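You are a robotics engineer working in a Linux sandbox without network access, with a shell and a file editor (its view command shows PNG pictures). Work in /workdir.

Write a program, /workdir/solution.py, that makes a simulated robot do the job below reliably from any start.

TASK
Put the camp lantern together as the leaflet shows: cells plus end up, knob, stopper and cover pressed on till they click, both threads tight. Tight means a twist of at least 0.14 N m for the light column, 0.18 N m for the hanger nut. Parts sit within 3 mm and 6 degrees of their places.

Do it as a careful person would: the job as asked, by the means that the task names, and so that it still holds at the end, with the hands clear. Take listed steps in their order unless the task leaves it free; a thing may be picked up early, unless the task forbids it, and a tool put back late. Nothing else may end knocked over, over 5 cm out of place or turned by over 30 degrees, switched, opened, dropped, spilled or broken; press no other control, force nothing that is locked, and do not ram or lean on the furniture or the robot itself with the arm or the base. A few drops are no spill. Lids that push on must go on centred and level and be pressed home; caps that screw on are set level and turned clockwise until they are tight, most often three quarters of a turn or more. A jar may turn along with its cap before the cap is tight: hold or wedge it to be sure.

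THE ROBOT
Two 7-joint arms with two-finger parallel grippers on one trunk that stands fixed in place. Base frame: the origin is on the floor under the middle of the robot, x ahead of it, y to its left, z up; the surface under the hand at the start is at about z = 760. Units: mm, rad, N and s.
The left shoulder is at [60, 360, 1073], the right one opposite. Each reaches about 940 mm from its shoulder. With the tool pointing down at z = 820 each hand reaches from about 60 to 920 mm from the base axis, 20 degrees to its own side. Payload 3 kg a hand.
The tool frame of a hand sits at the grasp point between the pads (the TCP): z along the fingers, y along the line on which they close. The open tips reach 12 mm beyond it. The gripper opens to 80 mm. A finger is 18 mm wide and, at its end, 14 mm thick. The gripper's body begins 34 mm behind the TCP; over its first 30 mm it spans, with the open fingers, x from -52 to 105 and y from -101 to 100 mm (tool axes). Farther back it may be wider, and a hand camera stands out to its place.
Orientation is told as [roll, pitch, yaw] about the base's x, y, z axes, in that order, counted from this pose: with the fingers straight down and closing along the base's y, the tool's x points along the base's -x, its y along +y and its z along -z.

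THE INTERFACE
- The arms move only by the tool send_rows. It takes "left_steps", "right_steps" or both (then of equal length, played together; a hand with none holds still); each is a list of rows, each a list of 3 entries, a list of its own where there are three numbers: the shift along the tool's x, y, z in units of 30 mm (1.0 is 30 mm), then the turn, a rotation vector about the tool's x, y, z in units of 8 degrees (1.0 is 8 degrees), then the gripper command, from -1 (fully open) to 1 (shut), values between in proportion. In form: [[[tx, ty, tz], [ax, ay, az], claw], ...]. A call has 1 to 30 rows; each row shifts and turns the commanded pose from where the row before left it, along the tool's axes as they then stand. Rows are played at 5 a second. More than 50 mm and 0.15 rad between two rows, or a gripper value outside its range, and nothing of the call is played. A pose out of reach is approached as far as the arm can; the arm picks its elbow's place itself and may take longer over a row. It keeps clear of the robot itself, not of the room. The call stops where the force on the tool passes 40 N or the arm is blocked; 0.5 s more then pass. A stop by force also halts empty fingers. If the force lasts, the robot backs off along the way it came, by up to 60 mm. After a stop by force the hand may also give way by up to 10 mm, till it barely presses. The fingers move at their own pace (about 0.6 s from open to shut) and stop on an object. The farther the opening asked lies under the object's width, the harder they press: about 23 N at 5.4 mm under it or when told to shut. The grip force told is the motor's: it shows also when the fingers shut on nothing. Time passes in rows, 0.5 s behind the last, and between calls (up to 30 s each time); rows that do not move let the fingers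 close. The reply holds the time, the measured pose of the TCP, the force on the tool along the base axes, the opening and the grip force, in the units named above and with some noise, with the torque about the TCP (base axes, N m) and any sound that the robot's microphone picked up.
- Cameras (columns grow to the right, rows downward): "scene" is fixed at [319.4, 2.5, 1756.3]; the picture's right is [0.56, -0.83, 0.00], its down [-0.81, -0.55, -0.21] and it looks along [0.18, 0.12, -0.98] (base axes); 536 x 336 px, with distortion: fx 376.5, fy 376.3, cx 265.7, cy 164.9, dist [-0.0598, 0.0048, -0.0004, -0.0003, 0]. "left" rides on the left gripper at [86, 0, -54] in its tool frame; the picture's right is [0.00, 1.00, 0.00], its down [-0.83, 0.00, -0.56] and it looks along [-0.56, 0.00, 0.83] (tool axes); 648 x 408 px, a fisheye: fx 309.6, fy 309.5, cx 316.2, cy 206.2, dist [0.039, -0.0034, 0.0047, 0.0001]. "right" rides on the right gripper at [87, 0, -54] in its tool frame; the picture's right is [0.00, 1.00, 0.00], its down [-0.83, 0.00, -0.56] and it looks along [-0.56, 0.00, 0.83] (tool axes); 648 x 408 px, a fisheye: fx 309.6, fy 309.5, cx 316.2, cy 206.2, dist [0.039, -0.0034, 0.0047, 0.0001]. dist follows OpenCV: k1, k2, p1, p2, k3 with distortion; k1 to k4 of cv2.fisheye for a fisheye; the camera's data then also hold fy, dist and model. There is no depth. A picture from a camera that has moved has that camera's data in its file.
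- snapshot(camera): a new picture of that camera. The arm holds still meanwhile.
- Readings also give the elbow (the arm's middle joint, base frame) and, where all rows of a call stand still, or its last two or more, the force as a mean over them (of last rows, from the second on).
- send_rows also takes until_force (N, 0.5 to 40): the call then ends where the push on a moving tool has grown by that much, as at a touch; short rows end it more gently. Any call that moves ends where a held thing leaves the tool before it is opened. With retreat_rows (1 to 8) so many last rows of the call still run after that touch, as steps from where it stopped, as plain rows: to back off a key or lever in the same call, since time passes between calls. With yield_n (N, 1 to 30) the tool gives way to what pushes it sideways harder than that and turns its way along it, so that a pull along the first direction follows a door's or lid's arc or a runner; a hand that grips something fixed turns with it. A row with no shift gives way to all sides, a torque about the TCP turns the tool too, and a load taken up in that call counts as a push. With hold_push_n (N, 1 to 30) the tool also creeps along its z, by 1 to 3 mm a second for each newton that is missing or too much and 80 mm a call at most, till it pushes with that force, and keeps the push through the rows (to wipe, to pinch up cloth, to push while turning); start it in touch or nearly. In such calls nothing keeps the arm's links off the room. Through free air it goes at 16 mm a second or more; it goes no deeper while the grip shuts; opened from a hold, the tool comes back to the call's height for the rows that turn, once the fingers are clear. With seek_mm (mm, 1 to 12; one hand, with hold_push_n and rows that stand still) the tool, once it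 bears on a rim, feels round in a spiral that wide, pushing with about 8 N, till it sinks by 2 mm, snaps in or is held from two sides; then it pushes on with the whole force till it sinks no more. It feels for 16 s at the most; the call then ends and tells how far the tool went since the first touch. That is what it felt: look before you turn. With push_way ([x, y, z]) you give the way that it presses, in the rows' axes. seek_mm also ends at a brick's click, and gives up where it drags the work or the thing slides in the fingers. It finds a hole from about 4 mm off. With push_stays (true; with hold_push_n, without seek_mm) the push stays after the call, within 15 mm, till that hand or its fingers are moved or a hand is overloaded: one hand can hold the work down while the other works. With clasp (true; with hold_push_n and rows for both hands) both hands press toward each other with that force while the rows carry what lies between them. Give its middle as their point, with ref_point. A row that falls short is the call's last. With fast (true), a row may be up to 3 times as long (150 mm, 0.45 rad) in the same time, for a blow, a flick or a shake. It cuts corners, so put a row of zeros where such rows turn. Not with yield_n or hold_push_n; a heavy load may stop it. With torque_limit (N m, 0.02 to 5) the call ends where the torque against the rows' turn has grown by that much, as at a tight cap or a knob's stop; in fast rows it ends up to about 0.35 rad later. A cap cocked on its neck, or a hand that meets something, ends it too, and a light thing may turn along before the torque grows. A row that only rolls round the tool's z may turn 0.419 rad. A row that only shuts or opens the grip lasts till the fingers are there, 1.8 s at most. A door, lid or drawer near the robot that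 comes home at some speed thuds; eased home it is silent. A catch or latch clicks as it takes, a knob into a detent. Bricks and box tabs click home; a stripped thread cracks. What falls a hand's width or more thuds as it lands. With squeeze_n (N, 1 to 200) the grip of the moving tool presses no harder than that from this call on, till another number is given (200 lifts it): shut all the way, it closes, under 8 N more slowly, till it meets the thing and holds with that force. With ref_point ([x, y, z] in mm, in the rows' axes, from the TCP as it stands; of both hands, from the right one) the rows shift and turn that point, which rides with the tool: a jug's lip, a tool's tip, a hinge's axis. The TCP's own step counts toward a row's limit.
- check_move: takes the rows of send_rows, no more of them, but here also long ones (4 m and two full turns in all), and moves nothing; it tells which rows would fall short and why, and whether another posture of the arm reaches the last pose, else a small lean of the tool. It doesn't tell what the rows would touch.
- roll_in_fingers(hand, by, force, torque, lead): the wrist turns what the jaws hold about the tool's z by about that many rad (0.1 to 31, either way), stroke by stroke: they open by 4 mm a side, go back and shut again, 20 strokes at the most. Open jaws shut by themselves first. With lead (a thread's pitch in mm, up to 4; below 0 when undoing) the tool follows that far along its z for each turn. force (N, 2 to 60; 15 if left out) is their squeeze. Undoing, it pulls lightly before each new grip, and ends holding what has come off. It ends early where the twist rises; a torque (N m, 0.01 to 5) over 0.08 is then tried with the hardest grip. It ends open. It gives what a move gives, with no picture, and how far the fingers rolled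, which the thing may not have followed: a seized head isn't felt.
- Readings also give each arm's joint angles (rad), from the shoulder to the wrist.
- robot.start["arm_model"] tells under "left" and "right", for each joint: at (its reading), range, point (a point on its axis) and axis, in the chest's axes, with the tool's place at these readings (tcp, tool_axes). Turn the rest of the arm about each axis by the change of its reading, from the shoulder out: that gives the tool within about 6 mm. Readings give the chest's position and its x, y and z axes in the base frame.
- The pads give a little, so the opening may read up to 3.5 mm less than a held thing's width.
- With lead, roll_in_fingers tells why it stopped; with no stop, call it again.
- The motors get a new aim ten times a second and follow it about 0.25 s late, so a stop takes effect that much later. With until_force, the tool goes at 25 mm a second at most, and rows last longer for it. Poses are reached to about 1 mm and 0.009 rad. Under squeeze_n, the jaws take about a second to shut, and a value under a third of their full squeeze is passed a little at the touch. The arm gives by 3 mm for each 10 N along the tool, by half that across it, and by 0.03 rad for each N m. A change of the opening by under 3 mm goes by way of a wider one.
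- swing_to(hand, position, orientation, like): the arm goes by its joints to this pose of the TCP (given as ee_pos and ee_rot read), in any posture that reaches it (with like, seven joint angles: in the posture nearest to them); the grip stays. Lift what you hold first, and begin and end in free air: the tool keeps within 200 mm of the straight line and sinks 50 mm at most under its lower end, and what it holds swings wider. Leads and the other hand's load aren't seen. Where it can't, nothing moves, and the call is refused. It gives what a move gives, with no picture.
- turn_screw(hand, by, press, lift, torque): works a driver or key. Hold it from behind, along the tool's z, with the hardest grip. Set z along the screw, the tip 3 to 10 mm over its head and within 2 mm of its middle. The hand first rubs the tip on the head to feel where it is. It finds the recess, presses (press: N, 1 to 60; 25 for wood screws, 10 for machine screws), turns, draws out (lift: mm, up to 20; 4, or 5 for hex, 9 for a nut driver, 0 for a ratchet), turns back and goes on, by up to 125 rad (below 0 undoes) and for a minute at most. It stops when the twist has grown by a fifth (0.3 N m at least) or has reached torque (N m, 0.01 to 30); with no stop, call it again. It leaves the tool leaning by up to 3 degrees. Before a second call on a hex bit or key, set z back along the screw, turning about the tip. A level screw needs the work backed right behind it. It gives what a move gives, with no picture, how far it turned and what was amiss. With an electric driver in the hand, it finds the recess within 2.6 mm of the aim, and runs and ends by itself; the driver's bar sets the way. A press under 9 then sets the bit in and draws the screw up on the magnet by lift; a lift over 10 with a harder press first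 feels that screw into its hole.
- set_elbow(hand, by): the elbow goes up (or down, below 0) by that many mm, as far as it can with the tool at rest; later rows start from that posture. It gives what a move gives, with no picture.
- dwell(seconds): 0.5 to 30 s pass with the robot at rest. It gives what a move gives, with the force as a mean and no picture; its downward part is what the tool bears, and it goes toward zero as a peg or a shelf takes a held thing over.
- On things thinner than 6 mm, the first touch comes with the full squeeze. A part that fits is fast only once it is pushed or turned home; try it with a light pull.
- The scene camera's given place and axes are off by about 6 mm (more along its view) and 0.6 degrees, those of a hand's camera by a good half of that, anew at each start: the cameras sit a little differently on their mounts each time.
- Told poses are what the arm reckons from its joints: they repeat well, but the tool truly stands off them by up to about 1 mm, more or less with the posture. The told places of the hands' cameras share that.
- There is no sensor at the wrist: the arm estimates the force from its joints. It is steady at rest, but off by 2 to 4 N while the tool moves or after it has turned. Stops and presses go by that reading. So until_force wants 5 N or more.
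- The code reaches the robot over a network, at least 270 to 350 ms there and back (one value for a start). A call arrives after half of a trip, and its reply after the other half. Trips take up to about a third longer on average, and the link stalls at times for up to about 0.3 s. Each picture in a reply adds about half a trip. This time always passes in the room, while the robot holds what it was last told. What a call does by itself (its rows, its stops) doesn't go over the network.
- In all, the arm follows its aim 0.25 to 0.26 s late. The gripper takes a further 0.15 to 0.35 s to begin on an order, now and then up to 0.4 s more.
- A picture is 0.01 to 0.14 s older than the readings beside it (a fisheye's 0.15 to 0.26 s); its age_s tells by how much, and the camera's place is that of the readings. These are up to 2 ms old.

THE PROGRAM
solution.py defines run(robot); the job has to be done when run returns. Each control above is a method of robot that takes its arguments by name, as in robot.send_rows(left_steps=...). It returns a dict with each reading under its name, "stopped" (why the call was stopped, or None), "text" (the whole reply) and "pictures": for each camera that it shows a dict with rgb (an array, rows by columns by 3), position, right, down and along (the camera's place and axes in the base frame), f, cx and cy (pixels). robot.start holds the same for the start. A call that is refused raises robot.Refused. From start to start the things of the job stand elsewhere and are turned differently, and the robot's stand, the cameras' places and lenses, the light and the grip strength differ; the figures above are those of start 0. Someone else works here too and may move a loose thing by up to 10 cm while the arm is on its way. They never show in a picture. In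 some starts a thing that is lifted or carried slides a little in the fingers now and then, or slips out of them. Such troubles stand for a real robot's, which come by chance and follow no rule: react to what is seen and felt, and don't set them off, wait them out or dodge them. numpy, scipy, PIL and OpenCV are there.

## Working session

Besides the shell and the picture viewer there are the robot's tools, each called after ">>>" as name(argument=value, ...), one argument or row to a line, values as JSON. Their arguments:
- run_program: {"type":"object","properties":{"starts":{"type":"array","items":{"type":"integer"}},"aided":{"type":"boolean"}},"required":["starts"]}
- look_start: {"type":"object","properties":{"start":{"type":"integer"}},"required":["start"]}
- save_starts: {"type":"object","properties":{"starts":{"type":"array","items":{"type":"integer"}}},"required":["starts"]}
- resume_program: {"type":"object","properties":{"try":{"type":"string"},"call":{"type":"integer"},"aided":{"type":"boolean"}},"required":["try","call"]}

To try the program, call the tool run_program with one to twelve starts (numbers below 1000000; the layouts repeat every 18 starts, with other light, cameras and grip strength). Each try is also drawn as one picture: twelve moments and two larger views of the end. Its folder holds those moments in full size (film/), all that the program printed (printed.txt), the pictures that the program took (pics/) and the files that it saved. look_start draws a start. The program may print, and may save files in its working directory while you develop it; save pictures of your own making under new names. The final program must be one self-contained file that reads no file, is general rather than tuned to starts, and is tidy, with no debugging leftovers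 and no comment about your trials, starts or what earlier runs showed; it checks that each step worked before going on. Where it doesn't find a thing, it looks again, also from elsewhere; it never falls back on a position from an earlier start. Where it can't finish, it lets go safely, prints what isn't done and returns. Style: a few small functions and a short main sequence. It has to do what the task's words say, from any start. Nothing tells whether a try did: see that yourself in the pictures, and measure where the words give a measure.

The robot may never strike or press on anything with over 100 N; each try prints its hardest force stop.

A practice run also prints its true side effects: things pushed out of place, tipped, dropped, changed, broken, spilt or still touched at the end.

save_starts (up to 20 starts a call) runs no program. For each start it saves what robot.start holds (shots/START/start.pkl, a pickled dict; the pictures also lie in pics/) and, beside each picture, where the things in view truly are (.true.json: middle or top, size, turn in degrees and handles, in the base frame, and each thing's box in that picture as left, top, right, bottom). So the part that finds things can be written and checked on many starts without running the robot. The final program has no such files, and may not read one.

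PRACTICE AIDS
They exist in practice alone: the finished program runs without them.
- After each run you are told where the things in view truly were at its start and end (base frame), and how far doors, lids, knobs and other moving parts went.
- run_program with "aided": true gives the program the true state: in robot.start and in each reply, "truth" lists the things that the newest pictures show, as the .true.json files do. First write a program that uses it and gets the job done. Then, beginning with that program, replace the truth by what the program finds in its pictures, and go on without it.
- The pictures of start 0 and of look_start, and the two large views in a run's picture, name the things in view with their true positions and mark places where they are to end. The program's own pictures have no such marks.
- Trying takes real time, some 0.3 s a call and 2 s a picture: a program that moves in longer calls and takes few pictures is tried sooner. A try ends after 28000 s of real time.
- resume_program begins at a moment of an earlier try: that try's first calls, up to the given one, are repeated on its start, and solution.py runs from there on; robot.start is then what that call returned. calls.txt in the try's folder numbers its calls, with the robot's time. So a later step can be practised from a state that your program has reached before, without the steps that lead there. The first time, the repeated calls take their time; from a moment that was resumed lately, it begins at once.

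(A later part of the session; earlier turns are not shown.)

```bash
cd /workdir; cat src/a_head.py src/b_shapes.py
```

```text
"""Put the camp lantern together as its leaflet shows.

The hand cameras find each part and fit a solid model to its edges. Grasps are chosen so
that the hand clears everything around, every part is measured again in the fingers above
its place, and every step is checked by feel and by sight before the next one begins.
Lengths are in mm, angles in degrees, poses are 4 x 4 matrices in the robot's base frame.
"""
import re
from collections import namedtuple
from contextlib import suppress
from functools import lru_cache
from itertools import product

import cv2
import numpy as np
from numpy.linalg import inv, norm
from scipy import ndimage
from scipy.spatial.transform import Rotation


class Trouble(Exception):
    """A step did not work out."""


# ---------------------------------------------------------------- poses

UP = np.array([0.0, 0.0, 1.0])


def shift(x=0.0, y=0.0, z=0.0):
    pose = np.eye(4)
    pose[:3, 3] = x, y, z
    return pose


def turn(x=0.0, y=0.0, z=0.0):
    """The pose that is turned by this rotation vector."""
    pose = np.eye(4)
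    pose[:3, :3] = Rotation.from_rotvec([x, y, z], degrees=True).as_matrix()
    return pose


def nudge(step):
    """The pose for a step of three shifts and three turns."""
    return shift(*step[:3]) @ turn(*step[3:])


def step_of(pose):
    return np.r_[pose[:3, 3], Rotation.from_matrix(pose[:3, :3]).as_rotvec(degrees=True)]


def steps_along(poses):
    return [step_of(inv(here) @ there) for here, there in zip(poses, poses[1:])]


def apply(pose, points):
    """Points carried by a pose, or by each of a stack of poses."""
    moved = np.asarray(points, float) @ np.swapaxes(pose[..., :3, :3], -1, -2)
    return moved + (pose[:3, 3] if pose.ndim == 2 else pose[:, None, :3, 3])


def place_of(pose):
    return pose[..., :3, 3].copy()


def unit(vectors):
    return vectors / (norm(vectors, axis=-1, keepdims=True) + 1e-9)


def bearing(vector):
    return np.degrees(np.arctan2(vector[..., 1], vector[..., 0]))


def wrap(angle, period=360.0):
    return (angle + period / 2) % period - period / 2


def lean_of(pose):
    """The angle between the z axis of a pose and the vertical."""
    return np.degrees(np.arccos(np.clip(pose[..., 2, 2], -1, 1)))


FINGERS_DOWN = turn(y=180)


# ---------------------------------------------------------------- shapes

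# An upright prism: middle x, y, half sides a, b, corner radius r, from z0 to z1, edges rounded by e.
Solid = namedtuple("Solid", "x y a b r z0 z1 e")
# Solids; rims: further outlines in their top faces, such as holes; bulk: room taken by what has no fixed outline.
Shape = namedtuple("Shape", "solids rims bulk", defaults=[(), ()])
CORNERS = ((1, 1), (-1, 1), (-1, -1), (1, -1))


def disc(r, z0, z1=None, x=0.0, y=0.0, e=0.0):
    return Solid(x, y, r, r, r, z0, z0 if z1 is None else z1, e)


def box(a, b, z0, z1=None, x=0.0, y=0.0, r=0.2, e=0.0):
    return Solid(x, y, a, b, r, z0, z0 if z1 is None else z1, e)


WELLS = [(21.0 * i, 21.0 * j) for i, j in CORNERS]
ROD_HOLES = [(33.0 * i, 33.0 * j) for i, j in CORNERS]
PIN, SLOT = (-22.0, -63.0), (22.0, -63.0)

SHAPES = {
    "base": Shape((box(46, 46, 0, 30, r=4), box(42.2, 42.2, 30, 38, r=2.3, e=1), box(42, 16, 0, 22, y=-62),
                   disc(2.6, 22, 31, *PIN)),
                  (*(disc(9.75, 38, 38, *at) for at in WELLS), box(6.4, 3.85, 22, 22, *SLOT))),
    "knob": Shape((disc(10, 0, 14.5, e=0.2),), (disc(8.5, 16),)),
    "stopper": Shape((box(5.8, 3.1, 0, 7.3), box(9.9, 7, 7.3, 21, r=2, e=1.6))),
    "cell": Shape((disc(9.1, 0, 65, e=1),), (disc(7.2, 65),)),
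    "cover": Shape((box(46, 46, 0, 58, r=4.5, e=0.7), disc(24.5, 58, 71.8, e=1)),
                   (disc(9, 71.8), *(disc(5.2, 58, 58, *at) for at in ROD_HOLES))),
    "column": Shape((disc(8, 0, 7.5), disc(13.3, 7.5, 22, e=1.5), disc(10, 22, 66), disc(3.8, 66, 93.5))),
    "globe": Shape((disc(28.5, 0, 74),), (disc(25.2, 74),)),
    "rod": Shape((disc(5, 0, 85, e=0.5),)),
    "roof": Shape((box(46, 46, 0, 12.7, r=4.3, e=0.3), disc(16.7, 12.7, 25, e=0.3)), (disc(4.4, 25),)),
    "nut": Shape((disc(14, 0, 15, e=0.9),), (), (disc(11, 15, 34),)),
}

BEIGE, TEAL, PURPLE, RED, ORANGE = (165, 145, 115), (48, 98, 90), (105, 55, 125), (200, 78, 62), (230, 129, 56)
WHITE, CREAM, GREY, STEEL, DARK = (230, 220, 205), (172, 154, 112), (168, 158, 145), (120, 104, 75), (63, 58, 50)
# Heights at which a part can be held (the best first), its width there, the angle after which it looks the same,
# and some points in it with the colours that show there.
Kind = namedtuple("Kind", "grips width period spots")
KINDS = {
    "cover": Kind((72,), 49, 90, {(0, 0, 10): TEAL}),
    "base": Kind((), 92, 360, {(0, -70, 14): TEAL}),
    "roof": Kind((29,), 33.4, 90, {(0, 0, 5): TEAL}),
    "globe": Kind((72, 55, 37), 57, 15, {}),
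    "cell": Kind((58, 45, 30, 15), 18.2, 15, {(0, 0, z): PURPLE for z in (40, 25, 8, 52)} | {(0, 0, 65): WHITE}),
    "stopper": Kind((21, 14), 19.8, 180, {(0, 0, 14): RED}),
    "knob": Kind((20, 10), 20, 15, {(0, 0, 8): ORANGE}),
    "column": Kind((63, 50, 35), 20, 15, {(0, 0, 45): CREAM, (0, 0, 85): GREY}),
    "nut": Kind((18.5, 9), 28, 15, {(0, 0, 6): DARK, (0, 0, 31): GREY}),
    "rod": Kind((79, 62, 42), 10, 15, {(0, 0, 50): STEEL, (0, 0, 85): WHITE}),
}

# Where a part sits in the lantern, how far above that it meets its guide, and what holds it.
Step = namedtuple("Step", "name seat guide hold")
LEAFLET = (
    Step("knob", shift(*PIN, 22), 9, "click"),
    Step("stopper", shift(*SLOT, 14.7), 7.3, "click"),
    *(Step("cell", shift(*well, 6), 32, "weight") for well in WELLS),
    Step("cover", shift(z=30), 8, "click"),
    Step("column", shift(z=94.3), 7.5, "thread"),
    Step("globe", shift(z=88), 14, "weight"),
    *(Step("rod", shift(*hole, 76), 12, "weight") for hole in ROD_HOLES),
    Step("roof", shift(z=154), 34, "weight"),
    Step("nut", shift(z=179), 9, "thread"),
)


def lantern_shape(steps):
    """The base with the parts of these steps in their seats."""
    fields = [list(field) for field in SHAPES["base"]]
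    for step in steps:
        x, y, z = place_of(step.seat)
        for field, solids in zip(fields, SHAPES[step.name]):
            field += [s._replace(x=s.x + x, y=s.y + y, z0=s.z0 + z, z1=s.z1 + z) for s in solids]
    return Shape(*map(tuple, fields))


def height_of(shape):
    return max(solid.z1 for solid in shape.solids)


def gripper(opening):
    """The fingers and the body of a hand, in its tool frame."""
    half = opening / 2
    fingers = [solid for side in (-1, 1) for solid in (
        box(9.2, 7.5, -7, 12, y=side * (half + 7.5)),
        box(10, 6.5, -15, -7, y=side * (half + 14)),
        box(11, 8.5, -34, -15, y=side * (half + 18)))]
    return (*fingers, box(21, 103, -112, -34))


CAMERA = np.array([86.0, 0.0, -54.0])
CAMERAS_AND_WRIST = (box(12, 16, -86, -45, x=-43), box(21, 13, -88, -49, x=92), box(30, 6, -104, -72, x=50),
                     disc(48, -260, -104))


@lru_cache(maxsize=None)
def outline(solid, gap):
    """Points about a gap apart round the cross-section of a solid, and their outward normals."""
    core = np.array(CORNERS + CORNERS[:1]) * [solid.a - solid.r, solid.b - solid.r]
    points, angles = [], []
    for k in range(4):
        count = round(solid.r * np.pi / 2 / min(gap, 0.3 * solid.r + 0.6))
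        angles += [90 * (k + (i + 0.5) / count) for i in range(count)]
        points += [core[k]] * count
        count = int(np.ceil(norm(core[k + 1] - core[k]) / gap))
        angles += [90 * (k + 1)] * count
        points += [core[k] + (core[k + 1] - core[k]) * (i + 0.5) / count for i in range(count)]
    normals = np.c_[np.cos(np.radians(angles)), np.sin(np.radians(angles)), np.zeros(len(angles))]
    return np.c_[np.array(points) + [solid.x, solid.y], normals[:, 2]] + solid.r * normals, normals


def hull(solid):
    """Points round the bottom and the top of a solid."""
    return np.vstack([outline(solid, 9.0)[0] + z * UP for z in (solid.z0, solid.z1)])


def hull_of(shape):
    return np.vstack([hull(solid) for solid in shape.solids + shape.bulk])


@lru_cache(maxsize=None)
def hand_points(opening):
    """Points on a hand, in its tool frame, with a little room to spare round all but the fingers."""
    *fingers, body = gripper(opening)
    bulky = [s._replace(a=s.a + 2, b=s.b + 2, z1=s.z1 + 3) for s in (body, *CAMERAS_AND_WRIST)]
    points = []
    for s in fingers + bulky:
        points += [outline(s, 10.0)[0] + z * UP for z in np.arange(s.z1, max(s.z0, s.z1 - 80), -25)]
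        points += [outline(s._replace(a=s.a - inset, b=s.b - inset, r=max(s.r - inset, 0.2)), 10.0)[0] + s.z1 * UP
                   for inset in range(9, int(min(s.a, s.b)), 9)]
    return np.vstack(points)


FACETS = np.r_[[[np.cos(a), np.sin(a), 0] for a in np.arange(12) * np.pi / 12], [UP]]


def screened(solids, eye, points, grow=0.0):
    """Which points lie behind one of the solids, as seen from the eye."""
    along = (points - eye) @ FACETS.T
    along[np.abs(along) < 1e-9] = 1e-9
    hidden = np.zeros(len(points), bool)
    for s in solids:
        half = np.abs(FACETS[:, :2]) @ [s.a - s.r, s.b - s.r] + s.r + grow
        half[-1] = (s.z1 - s.z0) / 2 + grow
        middle = FACETS @ ([s.x, s.y, (s.z0 + s.z1) / 2] - eye)
        near, far = (middle - half) / along, (middle + half) / along
        enter, leave = np.minimum(near, far).max(1), np.maximum(near, far).min(1)
        hidden |= (enter < leave) & (enter < 1) & (leave > 0)
    return hidden


def edges(shape, eye, gap=2.0):
    """Points on those edges of a shape that face the eye, and the way each edge runs."""
    points, ways = [], []
    for solid in shape.solids + shape.rims:
        ring, normals = outline(solid, gap)
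        for z, side in {solid.z0: -1, solid.z1: 1}.items():
            sight = eye - ring - z * UP
            out, over = (sight * normals).sum(1), side * sight[:, 2]
            slant = np.where(out * over < 0, np.arctan2(abs(out), abs(over)), np.pi / 4)[:, None]
            inset = (1 - np.cos(slant)) * normals + (1 - np.sin(slant)) * side * UP
            facing = (out > 0) | (over > 0)
            points.append((ring + z * UP - solid.e * inset)[facing])
            ways.append(np.cross(UP, normals)[facing])
        heights = np.arange(solid.z0 + gap / 2, solid.z1, gap)
        core = np.array(CORNERS) * [solid.a - solid.r, solid.b - solid.r] + [solid.x, solid.y]
        to_core = (core - eye[:2]) @ [1, 1j]
        for side in (-1, 1) if len(heights) and abs(to_core).min() > solid.r * 1.2 else ():
            graze = to_core * np.exp(1j * side * np.arcsin(solid.r / abs(to_core)))
            k = np.argmax(side * np.angle(graze * to_core.mean().conjugate()))
            touch = side * 1j * solid.r * graze[k] / abs(graze[k])
            points.append(np.r_[core[k] + [touch.real, touch.imag], 0] + heights[:, None] * UP)
            ways.append(np.tile(UP, (len(heights), 1)))
    points, ways = np.vstack(points), np.vstack(ways)
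    seen = ~screened(shape.solids, eye, points, -0.4 - max(solid.e for solid in shape.solids) / 2)
    return points[seen], ways[seen]


def depth_in(solids, points):
    """How deep points lie in the solids; outside of them, minus their distance."""
    depth = np.full(points.shape[:-1], -np.inf)
    for s in solids:
        dx, dy = np.abs(points[..., 0] - s.x) - s.a + s.r, np.abs(points[..., 1] - s.y) - s.b + s.r
        side = np.hypot(np.maximum(dx, 0), np.maximum(dy, 0)) + np.minimum(np.maximum(dx, dy), 0) - s.r
        top = np.maximum(s.z0 - points[..., 2], points[..., 2] - s.z1)
        outside = np.hypot(np.maximum(side, 0), np.maximum(top, 0)) + np.minimum(np.maximum(side, top), 0)
        depth = np.maximum(depth, -outside)
    return depth
```

```bash
cd /workdir; cat src/c_view.py src/d_arm.py
```

```text
# ---------------------------------------------------------------- pictures and model fitting

class View:
    """A hand camera's picture. `mount` corrects the told pose of the camera; `screens` are
    pairs of solids and their pose, the things in the hand's own way."""

    def __init__(self, picture, mount, screens):
        self.rgb = picture["rgb"].astype(np.float32)
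        axes = np.transpose([picture["right"], picture["down"], picture["along"]])
        self.told = shift(*picture["position"]) @ turn(*Rotation.from_matrix(axes).as_rotvec(degrees=True))
        self.focal, self.centre = np.array([picture["f"], picture["fy"]]), np.array([picture["cx"], picture["cy"]])
        self.lens = np.r_[picture["dist"][3::-1], 1.0]
        self.mount, self.screens = mount, screens

    @property
    def pose(self):
        return self.told @ self.mount

    def pixels(self, local):
        """Where points given in the camera's own frame show."""
        radius = np.hypot(local[..., 0], local[..., 1]) + 1e-9
        angle = np.arctan2(radius, local[..., 2])
        return local[..., :2] * (angle * np.polyval(self.lens, angle ** 2) / radius)[..., None] * self.focal + self.centre

    def project(self, points):
        return self.pixels(apply(inv(self.pose), points))

    def inside(self, pixels, border=4):
        within = (pixels > border) & (pixels < np.array(self.rgb.shape[1::-1]) - border)
        return within.all(-1) & (norm((pixels - self.centre) / self.focal, axis=-1) < 1.05)

    def shows(self, points, screens=()):
        seen = self.inside(self.project(points))
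        for solids, pose in (*self.screens, *screens):
            back = inv(pose)
            seen[seen] = ~screened(solids, apply(back, place_of(self.pose)), apply(back, points[seen]), 1.0)
        return seen


def sample(image, pixels):
    """An image's values at a 2-D array of pixel positions."""
    return cv2.remap(image, pixels.astype(np.float32), None, cv2.INTER_LINEAR, borderMode=cv2.BORDER_REPLICATE)


# Edge points of a model, their pixels, the normals there and the edge strength along these.
Marks = namedtuple("Marks", "view points pixels normals offsets strength")
Fit = namedtuple("Fit", "pose support")


def mark_edges(view, shape, pose, reach, screens=()):
    """Read the picture across each visible edge of a shape, up to `reach` pixels to either side."""
    points, ways = edges(shape, apply(inv(pose), place_of(view.pose)))
    pixels = view.project(apply(pose, points))
    runs = view.project(apply(pose, points + 0.1 * ways)) - pixels
    seen = view.shows(apply(pose, points), screens) & (norm(runs, axis=1) > 0.02)
    points, pixels, runs = points[seen], pixels[seen], unit(runs[seen])
    normals = runs[:, ::-1] * [1, -1]
    offsets = np.arange(-np.ceil(reach) - 1, np.ceil(reach) + 1.1, 0.5)
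    if not seen.any():
        return Marks(view, points, pixels, normals, offsets[1:-1], np.zeros((0, len(offsets) - 2)))
    lines = pixels[:, None] + normals[:, None] * offsets[:, None]
    colours = sum(sample(view.rgb, lines + side * runs[:, None]) for side in (-1, 0, 1)) / 3
    slopes = ndimage.gaussian_filter1d(colours[:, 2:] - colours[:, :-2], 1.0, axis=1)
    return Marks(view, points, pixels, normals, offsets[1:-1], norm(slopes, axis=2))


def nearest_edges(marks, reach):
    """Offset and weight of the likeliest edge along each normal."""
    g = marks.strength
    peaks = (g[:, 1:-1] >= g[:, 2:]) & (g[:, 1:-1] > g[:, :-2])
    appeal = peaks * np.sqrt(g[:, 1:-1]) * np.exp(-0.5 * (marks.offsets[1:-1] / (0.7 * reach)) ** 2)
    rows, best = np.arange(len(g)), appeal.argmax(1) + 1
    before, top, after = g[rows, best - 1], g[rows, best], g[rows, best + 1]
    offset = marks.offsets[best] + np.clip(0.25 * (before - after) / np.minimum(before - 2 * top + after, -1e-6), -1, 1)
    return offset, peaks.any(1) * top ** 2 / (top ** 2 + 7.0 ** 2)


def drift(marks, pose, axes):
    """How far each mark moves along its normal for a small step of the shape in these axes."""
    steps = [axes @ nudge(0.05 * step) @ inv(axes) @ pose for step in np.eye(7, 6)]
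    moved = marks.view.project(np.array([apply(step, marks.points) for step in steps]))
    return ((moved[:6] - moved[6]) * marks.normals).sum(-1).T / 0.05


def salience(marks):
    """How much the edge at each offset stands out from those near it."""
    gain = marks.strength / (marks.strength + 12)
    return ndimage.maximum_filter1d(gain, 3, axis=1) - ndimage.uniform_filter1d(gain, 25, axis=1)


def evidence(shape, pose, views, screens=()):
    """How plainly the views show the shape at this pose: about 0 if it is not there, 0.2 or more if it is."""
    gains = [salience(mark_edges(view, shape, pose, 6, screens)) for view in views]
    gains = np.concatenate([gain[:, gain.shape[1] // 2] for gain in gains])
    return gains.sum() / (len(gains) + 20)


def search(shape, pose, views, axes, steps, screens=()):
    """Of the given small steps, take the one that lays the shape's edges best on those seen."""
    score = -1e-6 * norm(steps, axis=1)
    for view in views:
        moves = drift(mark_edges(view, shape, pose, 0, screens), pose, axes) @ steps.T
        if len(moves):
            marks = mark_edges(view, shape, pose, np.abs(moves).max() + 6, screens)
            score += np.take_along_axis(salience(marks), np.rint(2 * (moves - marks.offsets[0])).astype(int), 1).sum(0)
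    return axes @ nudge(steps[score.argmax()]) @ inv(axes) @ pose


def grid(*spans, pitch=1.0):
    """All steps within these spans of the six degrees of freedom."""
    return np.array(list(product(*(np.arange(-(s // pitch), s // pitch + 1) * pitch for s in spans))))


def support_of(weight, misfit):
    """The share of a model's edge points that lie on edges of the picture. A few points alone count for little."""
    return np.sum(weight * (np.abs(misfit) < 1.2)) / max(len(weight), 60)


def refine(shape, pose, views, axes, spread, screens=()):
    """Fit the pose to the edges nearby. `spread` tells, in `axes`, how far off it may be."""
    expected, stiffness = pose, np.diag(1 / np.square(spread, dtype=float))
    for reach in (4, 3, 2, 2):
        marks = [mark_edges(view, shape, pose, reach, screens) for view in views]
        slope = np.vstack([drift(m, pose, axes) for m in marks])
        offset, weight = np.hstack([nearest_edges(m, reach) for m in marks])
        away, step = step_of(inv(axes) @ pose @ inv(expected) @ axes), np.zeros(6)
        for _ in range(5):
            trust = 0.5 * weight / (1 + ((offset - slope @ step) / (0.3 * reach)) ** 2)
            step = np.linalg.solve(slope.T * trust @ slope + stiffness, slope.T * trust @ offset - stiffness @ away)
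        pose = axes @ nudge(step) @ inv(axes) @ pose
    return Fit(pose, support_of(weight, offset - slope @ step))


def refit(shape, pose, views, axes, spread, screens, *grids):
    """Refine a pose, unless a step from one of the grids, the likeliest first, leads to a clearly better fit."""
    best = refine(shape, pose, views, axes, spread, screens)
    for steps in grids:
        far = refine(shape, search(shape, pose, views, axes, steps, screens), views, axes, spread, screens)
        best = far if far.support > best.support + 0.07 else best
    return best


def fit_mount(shape, pose, views):
    """Adjust the mount that these views of one thing share, along with the thing's pose."""
    mount, stiffness = views[0].mount, np.diag(1 / np.square([4, 4, 8, 0.5, 0.5, 0.5] + [1e3] * 6))
    alone = [search(shape, pose, [view], pose, grid(9, 9, 15, 0, 0, 3, pitch=1.5)) for view in views]
    alone = [refine(shape, own, [view], own, [5, 5, 5, 3, 3, 3]).pose for view, own in zip(views, alone)]
    for reach in (2, 4, 3, 2, 2):
        marks = [mark_edges(view, shape, own, reach) for view, own in zip(views, alone)]
        slope = np.vstack([np.c_[-drift(m, pose, m.view.pose), drift(m, pose, pose)] for m in marks])
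        offset, weight = np.hstack([nearest_edges(m, reach) for m in marks])
        offset += np.hstack([((m.pixels - m.view.project(apply(pose, m.points))) * m.normals).sum(1) for m in marks])
        away, step = np.r_[step_of(mount), np.zeros(6)], np.zeros(12)
        for slack in (30, 10, 3, 1, 0.5, 0.3, 0.3):
            trust = 0.2 * weight / (1 + ((offset - slope @ step) / (slack * reach)) ** 2)
            step = np.linalg.solve(slope.T * trust @ slope + stiffness, slope.T * trust @ offset - stiffness @ away)
        mount[:] = mount @ nudge(step[:6])
        pose = pose @ nudge(step[6:])
        alone = [pose] * len(views)
    return Fit(pose, support_of(weight, offset - slope @ step))
# ---------------------------------------------------------------- the arms

FULL_GRIP = 200


class Arm:
    """An arm with its hand and its camera. `part` is what it holds, `held` the pose of that in the tool frame."""

    def __init__(self, robot, side, sounds):
        self.robot, self.side, self.sounds, self.sign = robot, side, sounds, {"left": 1, "right": -1}[side]
        self.shoulder = np.array([60.0, 360.0 * self.sign, 1073.0])
        self.rest = shift(330, 560 * self.sign, 1100) @ FINGERS_DOWN
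        self.mount, self.calibrated, self.failed = np.eye(4), False, []
        self.claw, self.part, self.held = -1.0, None, None
        self.note(robot.start)
        self.posture = self.joints

    def note(self, reply):
        def reading(name):
            return reply[f"{self.side}_{name}"]
        angles = Rotation.from_euler("xyz", reading("ee_rot")).as_rotvec(degrees=True)
        self.pose = shift(*reading("ee_pos")) @ turn(*angles) @ FINGERS_DOWN
        self.width, self.push, self.twist = reading("width"), reading("ft_force")[2], reading("ft_torque")[2]
        self.joints = list(reading("joint angles"))
        self.wrist = self.sign * (np.degrees(self.joints[6]) + 45)
        self.halted = bool(reply["stopped"]) or "out of reach" in reply["text"]
        self.sounds += re.findall("snap|pop", str(reply.get("heard")))

    def easy_heading(self, place):
        """The heading of the tool at which the wrist is in the middle of its range."""
        return bearing(place - self.shoulder) - 45 * self.sign

    def roll(self, pose):
        """How far the wrist is turned from the middle of its range."""
        return wrap(heading_of(pose) - self.easy_heading(place_of(pose)))

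    def split(self, pose):
        """A pose as six numbers that can be blended: place, lean, and heading within the wrist's range."""
        lean = unit(np.cross(-UP, pose[:3, 2])) * lean_of(pose @ FINGERS_DOWN)
        return np.r_[place_of(pose), lean[:2], self.easy_heading(place_of(pose)) + self.roll(pose)]

    def strain(self, pose):
        """How near a pose is to the limits of arm and wrist: 0 is easy, 1 is out of reach."""
        x, y, z = (inv(pose) @ np.r_[self.shoulder, 1]).T[:3]
        stretch = np.hypot(np.hypot(x, y) - 88, z + 207)
        across = -self.sign * pose[..., 1, 3] / 380
        return np.max([(stretch - 600) / 112, (abs(self.roll(pose)) - 90) / 60, across], 0).clip(0)

    def effort(self, *poses):
        """The cost of reaching all these poses: more near one that has failed, infinite out of reach."""
        strain = np.max([self.strain(pose) for pose in poses], 0)
        misses = sum(norm((poses[0] - failed)[..., :3, :] * [60, 60, 60, 1], axis=(-2, -1)) < 30 for failed in self.failed)
        return np.where(strain < 0.93, 4 * strain ** 3 + 5 * misses, np.inf)

    def path(self, start, goal, stride):
        """The poses on the way to a goal, a row apart."""
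        first, way = self.split(start), self.split(goal) - self.split(start)
        count = int(max(norm(way[:3]) / stride, (norm(way[3:5]) + abs(way[5])) / 8.4)) + 1
        blends = first + np.outer(np.arange(1, count + 1) / count, way)
        return [shift(*blend[:3]) @ turn(*blend[3:5]) @ turn(z=blend[5]) @ FINGERS_DOWN for blend in blends]

    def play(self, steps, **options):
        """Play steps in the tool frame as rows, in as many calls as it takes. False if they were stopped."""
        rows = [[(step[:3] / 30).tolist(), (step[3:] / 8).tolist(), self.claw] for step in steps]
        for first in range(0, len(rows), 30):
            try:
                self.note(self.robot.send_rows(**{self.side + "_steps": rows[first:first + 30]}, **options))
            except self.robot.Refused as refusal:
                raise Trouble(f"a move was refused: {refusal}") from refusal
            if self.part and self.claw > 0.9 and self.width < 0.55 * KINDS[self.part.name].width - 2:
                name, self.part = self.part.name, None
                raise Trouble(f"the {name} is not in the fingers")
            if self.halted:
                return False
        return True

    def feel(self, goal, force, stride=5.0):
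        """Move toward a goal till the push grows by a force. True if it got there untouched."""
        return self.play(steps_along([self.pose] + self.path(self.pose, goal, stride)), until_force=force)

    def move(self, *goals, stride=48.0, settle=0):
        """Move through free air, and stand for some rows."""
        poses = [self.pose]
        for goal in goals:
            poses += self.path(poses[-1], goal, stride)
        if not self.play(steps_along(poses + poses[-1:] * settle)):
            self.failed.append(goals[-1])
            raise Trouble(f"the {self.side} hand was stopped on its way")

    def rise(self, height, stride=30.0):
        self.move(shift(z=height) @ self.pose, stride=stride)

    def unwind(self):
        """If the forearm has rolled over, rise and swing back by the joints into the posture that the arm began in."""
        if abs(self.joints[4]) > 1.6:
            with suppress(Trouble):
                self.rise(self.rest[2, 3] - self.pose[2, 3])
            with suppress(self.robot.Refused):
                self.note(self.robot.swing_to(hand=self.side, position=place_of(self.rest).tolist(), orientation=[0, 0, 0],
                                              like=self.posture))

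    def spin(self, angle, pace=23.5):
        """Turn clockwise about the tool's own axis, by so many degrees a row."""
        count = int(abs(angle) / pace) + 1
        self.play([np.array([0, 0, 0, 0, 0, angle / count])] * count)

    def stand(self, count=1, **options):
        self.play([np.zeros(6)] * count, **options)

    def open(self, width):
        self.claw = 1 - min(width, 80) / 40
        self.stand()

    def shut(self, force=FULL_GRIP):
        self.claw = 1.0
        self.stand(3, squeeze_n=force)

    def look(self):
        self.stand()
        picture = self.robot.snapshot(camera=self.side)["pictures"][self.side]
        return View(picture, self.mount, [(gripper(self.width), self.pose)])


def heading_of(tool):
    m = tool @ FINGERS_DOWN
    return np.degrees(np.arctan2(m[..., 1, 0] - m[..., 0, 1], m[..., 0, 0] + m[..., 1, 1]))


def sight(point, heading, pitch, distance):
    """The pose of the tool from which its camera looks at a point."""
    return shift(*point) @ turn(z=heading) @ turn(y=pitch) @ FINGERS_DOWN @ shift(*np.array([0.56, 0, -0.83]) * distance - CAMERA)
```

```bash
cd /workdir; cat src/e_scan.py src/f_plan.py
```

```text
# ---------------------------------------------------------------- finding things

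TABLE, MAT = 760.0, 766.0
ORIGIN, CELLS, CELL = np.array([216.0, -564.0]), (528, 752), 1.5


def floor_plan(z, coarse=1):
    """The middles of the cells of a grid over the bench, at a height."""
    x, y = (ORIGIN[k] + (np.arange(CELLS[k] // coarse) + 0.5) * CELL * coarse for k in (0, 1))
    return np.dstack([*np.meshgrid(x, y, indexing="ij"), np.full((len(x), len(y)), z)])


def cell_of(points):
    return tuple(((points[..., k] - ORIGIN[k]) / CELL).astype(np.int32).clip(0, CELLS[k] - 1) for k in (0, 1))


def grown(image, margin):
    size = 2 * round(margin / CELL) + 1
    return cv2.dilate(image, cv2.getStructuringElement(cv2.MORPH_ELLIPSE, (size, size)))


def distance_from(mask):
    return CELL * cv2.distanceTransform((~mask).astype(np.uint8), cv2.DIST_L2, 5)


class Part:
    def __init__(self, name, shape, pose):
        self.name, self.shape, self.pose = name, shape, pose

    @property
    def middle(self):
        return apply(self.pose, height_of(self.shape) / 2 * UP)

    @property
    def upright(self):
        return lean_of(self.pose) < 30


def screens_of(parts):
    return [(part.shape.solids, part.pose) for part in parts]


def heights_of(parts):
    """The top of the parts over each cell."""
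    heights = np.zeros(CELLS, np.float32)
    for corners in sorted((apply(p.pose, hull(s)) for p in parts for s in p.shape.solids + p.shape.bulk),
                          key=lambda corners: corners[:, 2].max()):
        cv2.fillConvexPoly(heights, cv2.convexHull(np.transpose(cell_of(corners)[::-1]).copy()), corners[:, 2].max())
    return heights


def resting(shape, tip):
    """The pose of a shape, tipped this way, that rests on z = 0 with its middle over the origin."""
    pose = tip @ shift(z=-height_of(shape) / 2)
    return shift(z=-apply(pose, hull_of(shape._replace(bulk=())))[:, 2].min()) @ pose


def attitudes(name, shape, upright):
    """The ways in which a part can stand, or else lie, on a level surface."""
    period = KINDS[name].period
    if upright:
        tips, spins = [np.eye(4)], np.arange(0, period, 15 if period == 15 else 5)
    else:
        tips, spins = [turn(y=90)] + [turn(x=90), turn(x=180)] * (period > 15), np.arange(0, 360, 10)
    tips = [resting(shape, tip) for tip in tips]
    return [turn(z=spin) @ tip for tip in tips for spin in spins if abs(tip[2, 2]) < 0.5 or spin < period]


def locate(part, views, screens, span):
    """Move a part's pose to where the views show it, within about a span of where it was thought to be."""
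    shape, pose, top = part.shape, part.pose, height_of(part.shape)
    leans = grid(0, 0, 0, 14, 14, 0, pitch=2)

    def axes(height):
        return shift(*apply(pose, height * UP))
    pose = search(shape, pose, views, axes(top / 2), grid(span, span, 6, 0, 0, 3, pitch=1.5), screens)
    if part.name != "base":
        pose = search(shape, pose, views, axes(top if lean_of(pose) < 45 else top / 2), leans, screens)
        pose = search(shape, pose, views, axes(top / 2), grid(3, 3, 3, 0, 0, 4), screens)
    return refine(shape, pose, views, axes(top / 2), [4, 4, 4, 4, 4, 4], screens).pose


def straightened(shape, pose):
    """A lean too small to come from standing on the mat's edge is taken for none: the part stands on mat or table.
    Of a round part that does lean, the y axis is taken to be level."""
    if np.tan(np.radians(min(lean_of(pose), 45))) > 0.75 * (MAT - TABLE) / max(2 * solid.a for solid in shape.solids):
        return pose @ turn(z=bearing(-pose[2, :2]) * all(solid.a == solid.r for solid in shape.solids))
    half = height_of(shape) / 2 * UP
    x, y, z = apply(pose, half) - half
    return shift(x, y, next((level for level in (MAT, TABLE) if abs(level - z) < 3), z)) @ turn(z=bearing(pose[:2, 0]))


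def likeness(tones, colour):
    """How like a colour these tones (logarithms of colours) are, from 0 to 1. Gloss may make them paler."""
    wanted = np.log(colour, dtype=np.float32)
    light = tones.mean(-1, keepdims=True)
    tint, hue = tones - light, wanted - wanted.mean()
    strength = (tint @ hue / (hue @ hue)).clip(0.6, 1.4)[:, None]
    return np.exp(-np.square(tint - strength * hue).sum(-1) / 0.06 - np.square(light[:, 0] - wanted.mean()) / 0.5)


class Scan:
    """Views of the bench, laid over one another at a height: what is truly at that height comes out sharp."""

    def __init__(self, views):
        self.views, self.levels, self.beige = views, {}, {}
        for view in views:
            colours, weight = self.laid(view, MAT)
            red, green, blue = (tones := np.log(colours[weight > 0.7] + 8)).T
            beige = tones[(red - blue > 0.2) & (red > green) & (red - green < 0.3) & (green > 4.2)]
            self.beige[view] = np.median(beige, 0) if len(beige) > 2000 else np.log(BEIGE, dtype=np.float32)
        labels, count = ndimage.label(ndimage.binary_opening(self.votes(())[0] > 0.5, iterations=3))
        patches = [np.argwhere(labels == k + 1) for k in range(count)]
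        patches = [patch for patch in patches if len(patch) * CELL ** 2 > 250 ** 2]
        if not patches:
            raise Trouble("the mat is not in sight")
        beyond_floor = max(patches, key=lambda patch: patch[:, 0].mean())
        corners = cv2.boxPoints(cv2.minAreaRect(beyond_floor[:, ::-1].astype(np.int32)))
        self.mat = cv2.fillConvexPoly(np.zeros(CELLS, np.uint8), np.rint(corners).astype(np.int32), 1) > 0
        self.aside = distance_from(self.mat)

    def laid(self, view, z, screens=()):
        """The colour of each cell in a view, and how well the view shows it."""
        points = floor_plan(z, 4 if screens else 8)
        shown = view.shows(points.reshape(-1, 3), screens).reshape(points.shape[:2])
        weight = ndimage.binary_erosion(shown, border_value=1) * 300 / norm(points - place_of(view.pose), axis=2)
        pixels, weight = (cv2.resize(coarse.astype(np.float32), CELLS[::-1]) for coarse in (view.project(points), weight))
        return sample(view.rgb, pixels), weight

    def votes(self, screens):
        """For each cell, the shares of the views in which it looks like the mat, and like neither mat nor table."""
        mat, other, total = 0, 0, 0.05
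        for view in self.views:
            colours, weight = self.laid(view, MAT, screens)
            tones = np.log(cv2.blur(colours, (3, 3)) + 8) - self.beige[view]
            light = tones.mean(2)
            like = (norm(tones - light[..., None], axis=2) < 0.06) & (light > -0.5) & (light < 0.25)
            mat, other, total = mat + weight * like, other + weight * (~like & (light > -0.5)), total + weight
        return mat / total, other / total

    def ground(self, parts):
        """The height of all but the parts. What is not bare is taken to be the higher, the wider it is."""
        clutter = ndimage.binary_opening(self.votes(screens_of(parts))[1] > 0.7, iterations=2)
        clutter[:self.mat.any(1).argmax()] = False
        clutter = ndimage.binary_fill_holes(clutter) & (grown(heights_of(parts), 6) == 0)
        heights = MAT + np.maximum(14, 1.3 * distance_from(~clutter))
        return np.where(clutter, heights, np.where(self.mat, MAT, TABLE)).astype(np.float32)

    def level(self, z):
        """The tone of each cell, and its edge as a complex number of twice the edge's angle."""
        z = TABLE + 3 * round((z - TABLE) / 3)
        if z not in self.levels:
            tones, edge, total = 0, 0, 1e-3
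            for view in self.views:
                colours, weight = self.laid(view, z)
                dx, dy = (cv2.Sobel(np.sqrt(colours + 4), -1, *way) for way in ((0, 1), (1, 0)))
                xx, xy, yy = (cv2.transform(square, np.ones((1, 3))) for square in (dx * dx, dx * dy, dy * dy))
                edge = edge + np.dstack([xx - yy, 2 * xy]) * (weight / (xx + yy + 12))[..., None]
                tones, total = tones + (np.log(colours + 8) - self.beige[view]) * weight[..., None], total + weight
            edge = cv2.GaussianBlur(edge / (total[..., None] + 0.5), None, 0.6)
            tones = tones / total[..., None] + np.log(BEIGE, dtype=np.float32)
            self.levels[z] = tones.reshape(-1, 3), edge.view(np.complex64).ravel()
        return self.levels[z]

    def read(self, layer, point, cells):
        """The tone (layer 0) or the edge (1) at a point, when its origin is moved over each of the cells."""
        return self.level(point[2])[layer].take(cells + int(np.rint(point[:2] / CELL) @ [CELLS[1], 1]), 0, mode="clip")

    def colour_fit(self, name, pose, cells, most=None):
        spots = list(KINDS[name].spots.items())[:most]
        fits = [likeness(self.read(0, apply(pose, spot), cells), colour) for spot, colour in spots]
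        return np.mean(fits, 0) if fits else np.full(len(cells), 0.9)

    def outline_fit(self, shape, pose, cells):
        points, ways = edges(shape, pose[2, :3] * 3e3, 5.0)
        marks = [mark for mark in zip(apply(pose, points), ways @ pose[:2, :3].T @ [1, 1j]) if mark[0][2] < MAT + 105]
        marks = marks[::len(marks) // 80 + 1]
        return sum((self.read(1, point, cells) * -np.complex64(way * way).conj()).real for point, way in marks) / len(marks)

    def guesses(self, name, shape, upright, known):
        """The likeliest poses of a part, away from the known parts."""
        rests = [shift(z=z) @ pose for pose in attitudes(name, shape, upright) for z in (TABLE, MAT)]
        free = np.flatnonzero((grown(heights_of(known), 4) == 0) & (self.aside < 200))
        score, which = np.zeros(CELLS), np.zeros(CELLS, int)
        for k, rest in enumerate(rests):
            cells = free[self.colour_fit(name, rest, free, 1) > 0.02]
            fit = self.outline_fit(shape, rest, cells) + 0.4 * self.colour_fit(name, rest, cells).clip(0, 0.7) - self.aside.flat[cells] / 1000
            better = fit > score.flat[cells]
            score.flat[cells[better]], which.flat[cells[better]] = fit[better], k
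        peaks = np.argwhere((score > 0.1) & (score == ndimage.maximum_filter(score, 9)))
        peaks = peaks[np.argsort(-score[tuple(peaks.T)])][:16]
        return [shift(*ORIGIN + (peak + 0.5) * CELL) @ rests[which[tuple(peak)]] for peak in peaks]

    def rating(self, part, screens):
        """How well edges, colours and place speak for a part: beyond doubt from about 0.35 on."""
        cell = cell_of(part.middle)
        colours = self.colour_fit(part.name, shift(*-part.middle[:2]) @ part.pose, np.array([cell[0] * CELLS[1] + cell[1]]))
        odd = self.aside[cell] / 3000 + (lean_of(part.pose) > 45) * (0.02 if KINDS[part.name].spots else 0.08)
        return evidence(part.shape, part.pose, self.views, screens) + 0.15 * colours[0] - odd

    def find(self, name, shape, count, known, may_lie, last_seen):
        """Rated candidates for the parts of a kind, best first. Where one was last seen it is likelier to be."""
        screens = screens_of(known)

        def rate(pose, bonus=0.0):
            part = Part(name, shape, locate(Part(name, shape, pose), self.views, screens, 3 + KINDS[name].width / 25))
            return self.rating(part, screens) + bonus, part

        rated = [rate(pose, 0.06) for pose in last_seen]
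        for upright in (True, False)[:1 + may_lie]:
            poses = self.guesses(name, shape, upright, known)
            others = sorted(poses[count:], key=lambda pose: -self.rating(Part(name, shape, pose), screens))
            rated += [rate(pose) for pose in poses[:count] + others[:3]]
            found = []
            for rating, part in sorted(rated, key=lambda entry: -entry[0]):
                if rating > 0.2 and all(depth_in(shape.solids, apply(inv(p.pose), part.middle)) < -4 for _, p in found):
                    found.append((rating, part))
            if len(found) >= count and found[count - 1][0] > 0.33 and name not in ("stopper", "knob"):
                break
        return found
# ---------------------------------------------------------------- choosing the moves

# The part, the arm, the tool's pose in the part's frame, the pose that the part is to get, and how awkward it all is.
Plan = namedtuple("Plan", "part arm grip goal cost")
NO_PLAN = Plan(None, None, None, None, np.inf)
MOST_LEAN = 50


class Relief:
    """The height of everything on the bench."""

    def __init__(self, ground, parts):
        heights = np.maximum(ground, heights_of(parts))
        self.grown = {margin: grown(heights, margin) for margin in (2, 7, 18)}

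    def rise(self, poses, points, margin):
        """How far points, carried by each of the poses, would have to rise to clear all within a margin."""
        points = apply(poses, points)
        return (self.grown[margin][cell_of(points)] - points[..., 2]).max(-1)

    def crowding(self, poses, opening):
        """How tight a place each of these poses is for the hand: infinite where it does not fit."""
        cost = np.where(lean_of(poses @ FINGERS_DOWN) < MOST_LEAN, 0.0, np.inf)
        for margin, room, weight in ((2, 0.4, 1e9), (7, 5, 0.2), (18, 10, 0.05)):
            fits = cost < 1e3
            cost[fits] += weight * (self.rise(poses[fits], hand_points(opening), margin) + room).clip(0, 12)
        return np.where(cost < 1e3, cost, np.inf)


def opening_for(name):
    return KINDS[name].width + (8 if name in ("knob", "stopper") else 11)


@lru_cache(maxsize=None)
def grips_of(name, upright):
    """Poses of the tool at which it can hold a part, in the part's frame, and how awkward each is."""
    kind, options = KINDS[name], []
    tilts = (0, 10, 20, 30, 40, 48) if upright else (30, 40, 48, 60, 75, 90, 105, 120, 135, 150, 180)
    for (rank, height), tilt, side in product(enumerate(kind.grips[:1 if upright else None]), tilts, (1, -1)):
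        for back in ((3.5, 7) if tilt else (0,)) if upright else (0, 5, 8, 11, 14):
            grip = shift(z=height) @ turn(y=side * tilt) @ FINGERS_DOWN @ shift(z=-back)
            points = apply(grip, hand_points(opening_for(name)))
            if (side > 0 or tilt % 180) and depth_in(SHAPES[name].solids + SHAPES[name].bulk, points).max() < -1.5:
                spins = range(0, 360, 15 if upright and name != "stopper" else 90)
                cost = tilt / 8 * upright + back / 7 + rank / 4
                options += [(turn(z=spin) @ grip, cost) for spin in spins]
                if upright:
                    break
    return tuple(map(np.array, zip(*options)))


def hover_pose(name, tool, lift):
    """From where the hand's camera sees both a held part and its place: a wide part is held aside."""
    hover = shift(z=lift) @ tool
    hover[..., :2, 3] -= 70 * unit(tool[..., :2, 0]) * (name in ("cover", "roof"))
    return hover


def choose_plan(bench, part, goals, lift, most_tilt=180, penalty=lambda tools: 0):
    """The least awkward way to take a part and bring it to one of the goals, coming from so high above."""
    relief, opening = bench.relief(but=part), opening_for(part.name)
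    grips, costs = grips_of(part.name, part.upright)
    usable = (lean_of(grips @ FINGERS_DOWN) < most_tilt + 1) & (abs((part.pose @ grips)[:, 2, 1]) < 0.3)
    grips, tools = grips[usable], part.pose @ grips[usable]
    costs = costs[usable] + relief.crowding(tools, opening)
    options = [(cost + 0.6 * (arm is not bench.working), arm, grip) for arm in bench.arms
               for grip, cost in zip(grips, costs + arm.effort(tools, shift(z=70) @ tools))]
    best, unsteady = NO_PLAN, np.where(lean_of(goals) < 45, lean_of(goals) / 6, 0)
    for cost, arm, grip in sorted(options, key=lambda option: option[0]):
        if cost >= best.cost - 0.5:
            break
        tools = goals @ grip
        total = cost + unsteady + penalty(tools) + arm.effort(tools, hover_pose(part.name, tools, lift))
        total[total < best.cost] += relief.crowding(tools[total < best.cost], opening)
        if total.min() < best.cost:
            best = Plan(part, arm, grip, goals[total.argmin()], total.min())
    return best


def lift_for(bench, step):
    """How far above its seat a part is clear of the lantern."""
    return height_of(bench.lantern.shape) + 15 - step.seat[2, 3]


def plan_fitting(bench, step):
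    """The best way to take a part for a step straight to its seat."""
    lantern, mouth = bench.lantern, apply(step.seat, (step.guide + 10) * UP)

    def blindness(tools):
        """Column and globe must not hide a rod's hole from the camera."""
        eyes = apply(inv(lantern.pose) @ tools, [CAMERA])[:, 0]
        return 12 * screened(lantern.shape.solids, mouth, eyes, 6) if step.name == "rod" else 0

    seats = np.array([lantern.pose @ step.seat @ turn(z=spin) for spin in range(0, 360, KINDS[step.name].period)])
    parts = [part for part in bench.loose if part.name == step.name and (part.upright or part.name == "rod")]
    most_tilt = 0 if step.hold == "thread" else 180
    plans = [choose_plan(bench, part, seats, lift_for(bench, step), most_tilt, blindness) for part in parts]
    return min([NO_PLAN, *plans], key=lambda plan: plan.cost)


def free_spots(bench, part, shunned):
    """A few bare places on the mat for a part, well away from other things and from the shunned points."""
    things = (np.maximum(bench.ground, heights_of(bench.parts(but=part))) > MAT + 1) | bench.racks
    radius = norm(apply(part.pose, hull_of(part.shape))[:, :2] - part.middle[:2], axis=1).max()
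    places, spots = floor_plan(MAT), []
    score = distance_from(things).clip(0, 70 + radius)
    score -= sum((170 - norm(places[..., :2] - point[:2], axis=2)).clip(0) for point in shunned) / 2
    score[distance_from(things | ~bench.mat) < radius + 15] = -np.inf
    while len(spots) < 4 and np.isfinite(score.max()):
        spots.append(places.reshape(-1, 3)[score.argmax()])
        score[norm(places - spots[-1], axis=2) < 70] = -np.inf
    return spots


def plans_aside(bench, part, shunned):
    """Ways to stand a part on a free spot, and for a fallen one also ways to lay it there."""
    tips = [np.eye(4)]
    if not part.upright and height_of(part.shape) < 30:
        tips += [turn(*lean) for lean in ((12, 0), (-12, 0), (0, 12), (0, -12))]
    groups = [[turn(z=spin) @ resting(part.shape, tip) for tip in tips for spin in range(0, 360, 45)]]
    if not part.upright:
        groups += [[pose] for pose in attitudes(part.name, part.shape, False)[::9] if lean_of(pose) < 135]
    spots = free_spots(bench, part, shunned)
    plans = [choose_plan(bench, part, np.array([shift(*spot) @ pose for spot in spots for pose in group]), 60)
             for group in groups if spots]
    return [plan for plan in plans if plan.arm]


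def look_ahead(bench, step, depth):
    """The first move of the cheapest way to a step, with up to `depth` things set elsewhere before it."""
    wanted = [part for part in bench.loose if part.name == step.name]
    best = plan_fitting(bench, step)
    best = best._replace(cost=min(best.cost, 40 if any(part.upright for part in wanted) else 80))
    busy = [place_of(bench.lantern.pose @ step.seat)] + [part.middle for part in wanted]
    for part in bench.loose if depth else ():
        if min(norm((part.middle - point)[:2]) for point in busy) < 130 + part.shape.solids[0].a:
            for aside in plans_aside(bench, part, [point for point in busy if norm(point - part.middle) > 1]):
                cost, pose = aside.cost / 2 + (7 if part.name == "rod" else 4), part.pose
                if cost < best.cost:
                    part.pose = straightened(part.shape, aside.goal)
                    cost += look_ahead(bench, step, depth - 1).cost
                    part.pose = pose
                    best = aside._replace(cost=cost) if cost < best.cost else best
    return best


def next_move(bench, step):
    """The plan for a step, or for a move that makes way for it."""
    if not any(part.name == step.name for part in bench.loose):
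        raise Trouble(f"no {step.name} is in sight")
    for depth in range(3):
        plan = look_ahead(bench, step, depth)
        if plan.cost < 9 + 15 * depth:
            break
    if not plan.arm:
        raise Trouble(f"there is no way to fit the {step.name}")
    return plan


# The arm, the tool's pose in the base's frame, the well that it hooks, how that is shifted, and how awkward it all is.
Drag = namedtuple("Drag", "arm hook well move cost")
# Poses of the tool, seen from a well, with the edge of one open fingertip sunk into it so that it pulls toward -x.
HOOKS = [turn(z=skew) @ shift(-3.5, 0, 34.5) @ turn(y=-25) @ shift(9, aside, 12) @ turn(z=flip) @ FINGERS_DOWN
         for skew in (0, -20, 20) for aside in (-47, 47) for flip in (0, 180)]


def dragged(pose, well, move):
    """The poses of the base while one of its wells is drawn along a straight line. It swings after that like a trailer."""
    way = [pose]
    for _ in range(8):
        point = apply(way[-1], well)
        lever = point - apply(way[-1], (0, -8, 0))
        spin = np.degrees(np.cross(lever, move / 8)[2] / (lever @ lever + 62 ** 2))
        way.append(shift(*point + move / 8) @ turn(z=spin) @ shift(*-point) @ way[-1])
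    return np.array(way)


def site_cost(bench, pose):
    """How awkward the work will be with the base at this pose."""
    relief = Relief(bench.ground, [Part("base", bench.lantern.shape, pose), *bench.loose])
    cost = sum(max(0, 125 - norm((part.middle - place_of(pose))[:2])) / 15 for part in bench.loose if part.name == "rod")
    for step in LEAFLET[:2]:
        grips, costs = grips_of(step.name, True)
        tools = pose @ step.seat @ grips
        costs = costs + relief.crowding(tools, opening_for(step.name))
        cost += min(12, *((costs + arm.effort(tools)).min() for arm in bench.arms))
    top = place_of(pose) + 250 * UP
    return cost + min(30, *(3 * arm.effort(shift(*top) @ turn(z=arm.easy_heading(top)) @ FINGERS_DOWN) for arm in bench.arms))


def plan_drawing(bench):
    """A way to draw the base over bare mat to a place where the work is much easier, if there is one."""
    base, bottom = bench.lantern, hull_of(bench.lantern.shape) * [1, 1, 0]
    things = (np.maximum(bench.ground, heights_of(bench.loose)) > MAT + 1) | bench.racks
    room, relief = distance_from(things), bench.relief(but=base)
    needed = min(room[cell_of(apply(base.pose, bottom))].min() - 2, 12)
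    best = Drag(None, None, None, None, site_cost(bench, base.pose) - 3)
    for well, length, course in product(np.c_[WELLS, np.zeros(4)], (50, 90, 130), range(-40, 41, 20)):
        move = apply(turn(z=course), (-length, 0, 0))
        way = dragged(base.pose, well, move)
        clear = room[cell_of(apply(way, bottom))].min(1)
        on_mat = bench.mat[cell_of(apply(way[-1], bottom))].all()
        if move @ base.pose[:3, :3] @ well < 0 or clear.min() < needed or clear[-1] < 12 or not on_mat:
            continue
        site = site_cost(bench, way[-1]) + abs(wrap(bearing(way[-1, :2, 0]) - bearing(base.pose[:2, 0]))) / 30
        for hook, arm in product(HOOKS, bench.arms) if site < best.cost else ():
            tools = np.array([shift(*apply(pose, well)) @ turn(z=course) @ hook for pose in way])
            cost = site + (arm.effort(tools) + relief.crowding(tools, 80)).max() / 2 + abs(wrap(heading_of(hook), 180)) / 40
            if cost < best.cost:
                best = Drag(arm, inv(base.pose) @ tools[0], well, move, cost)
    return best
```

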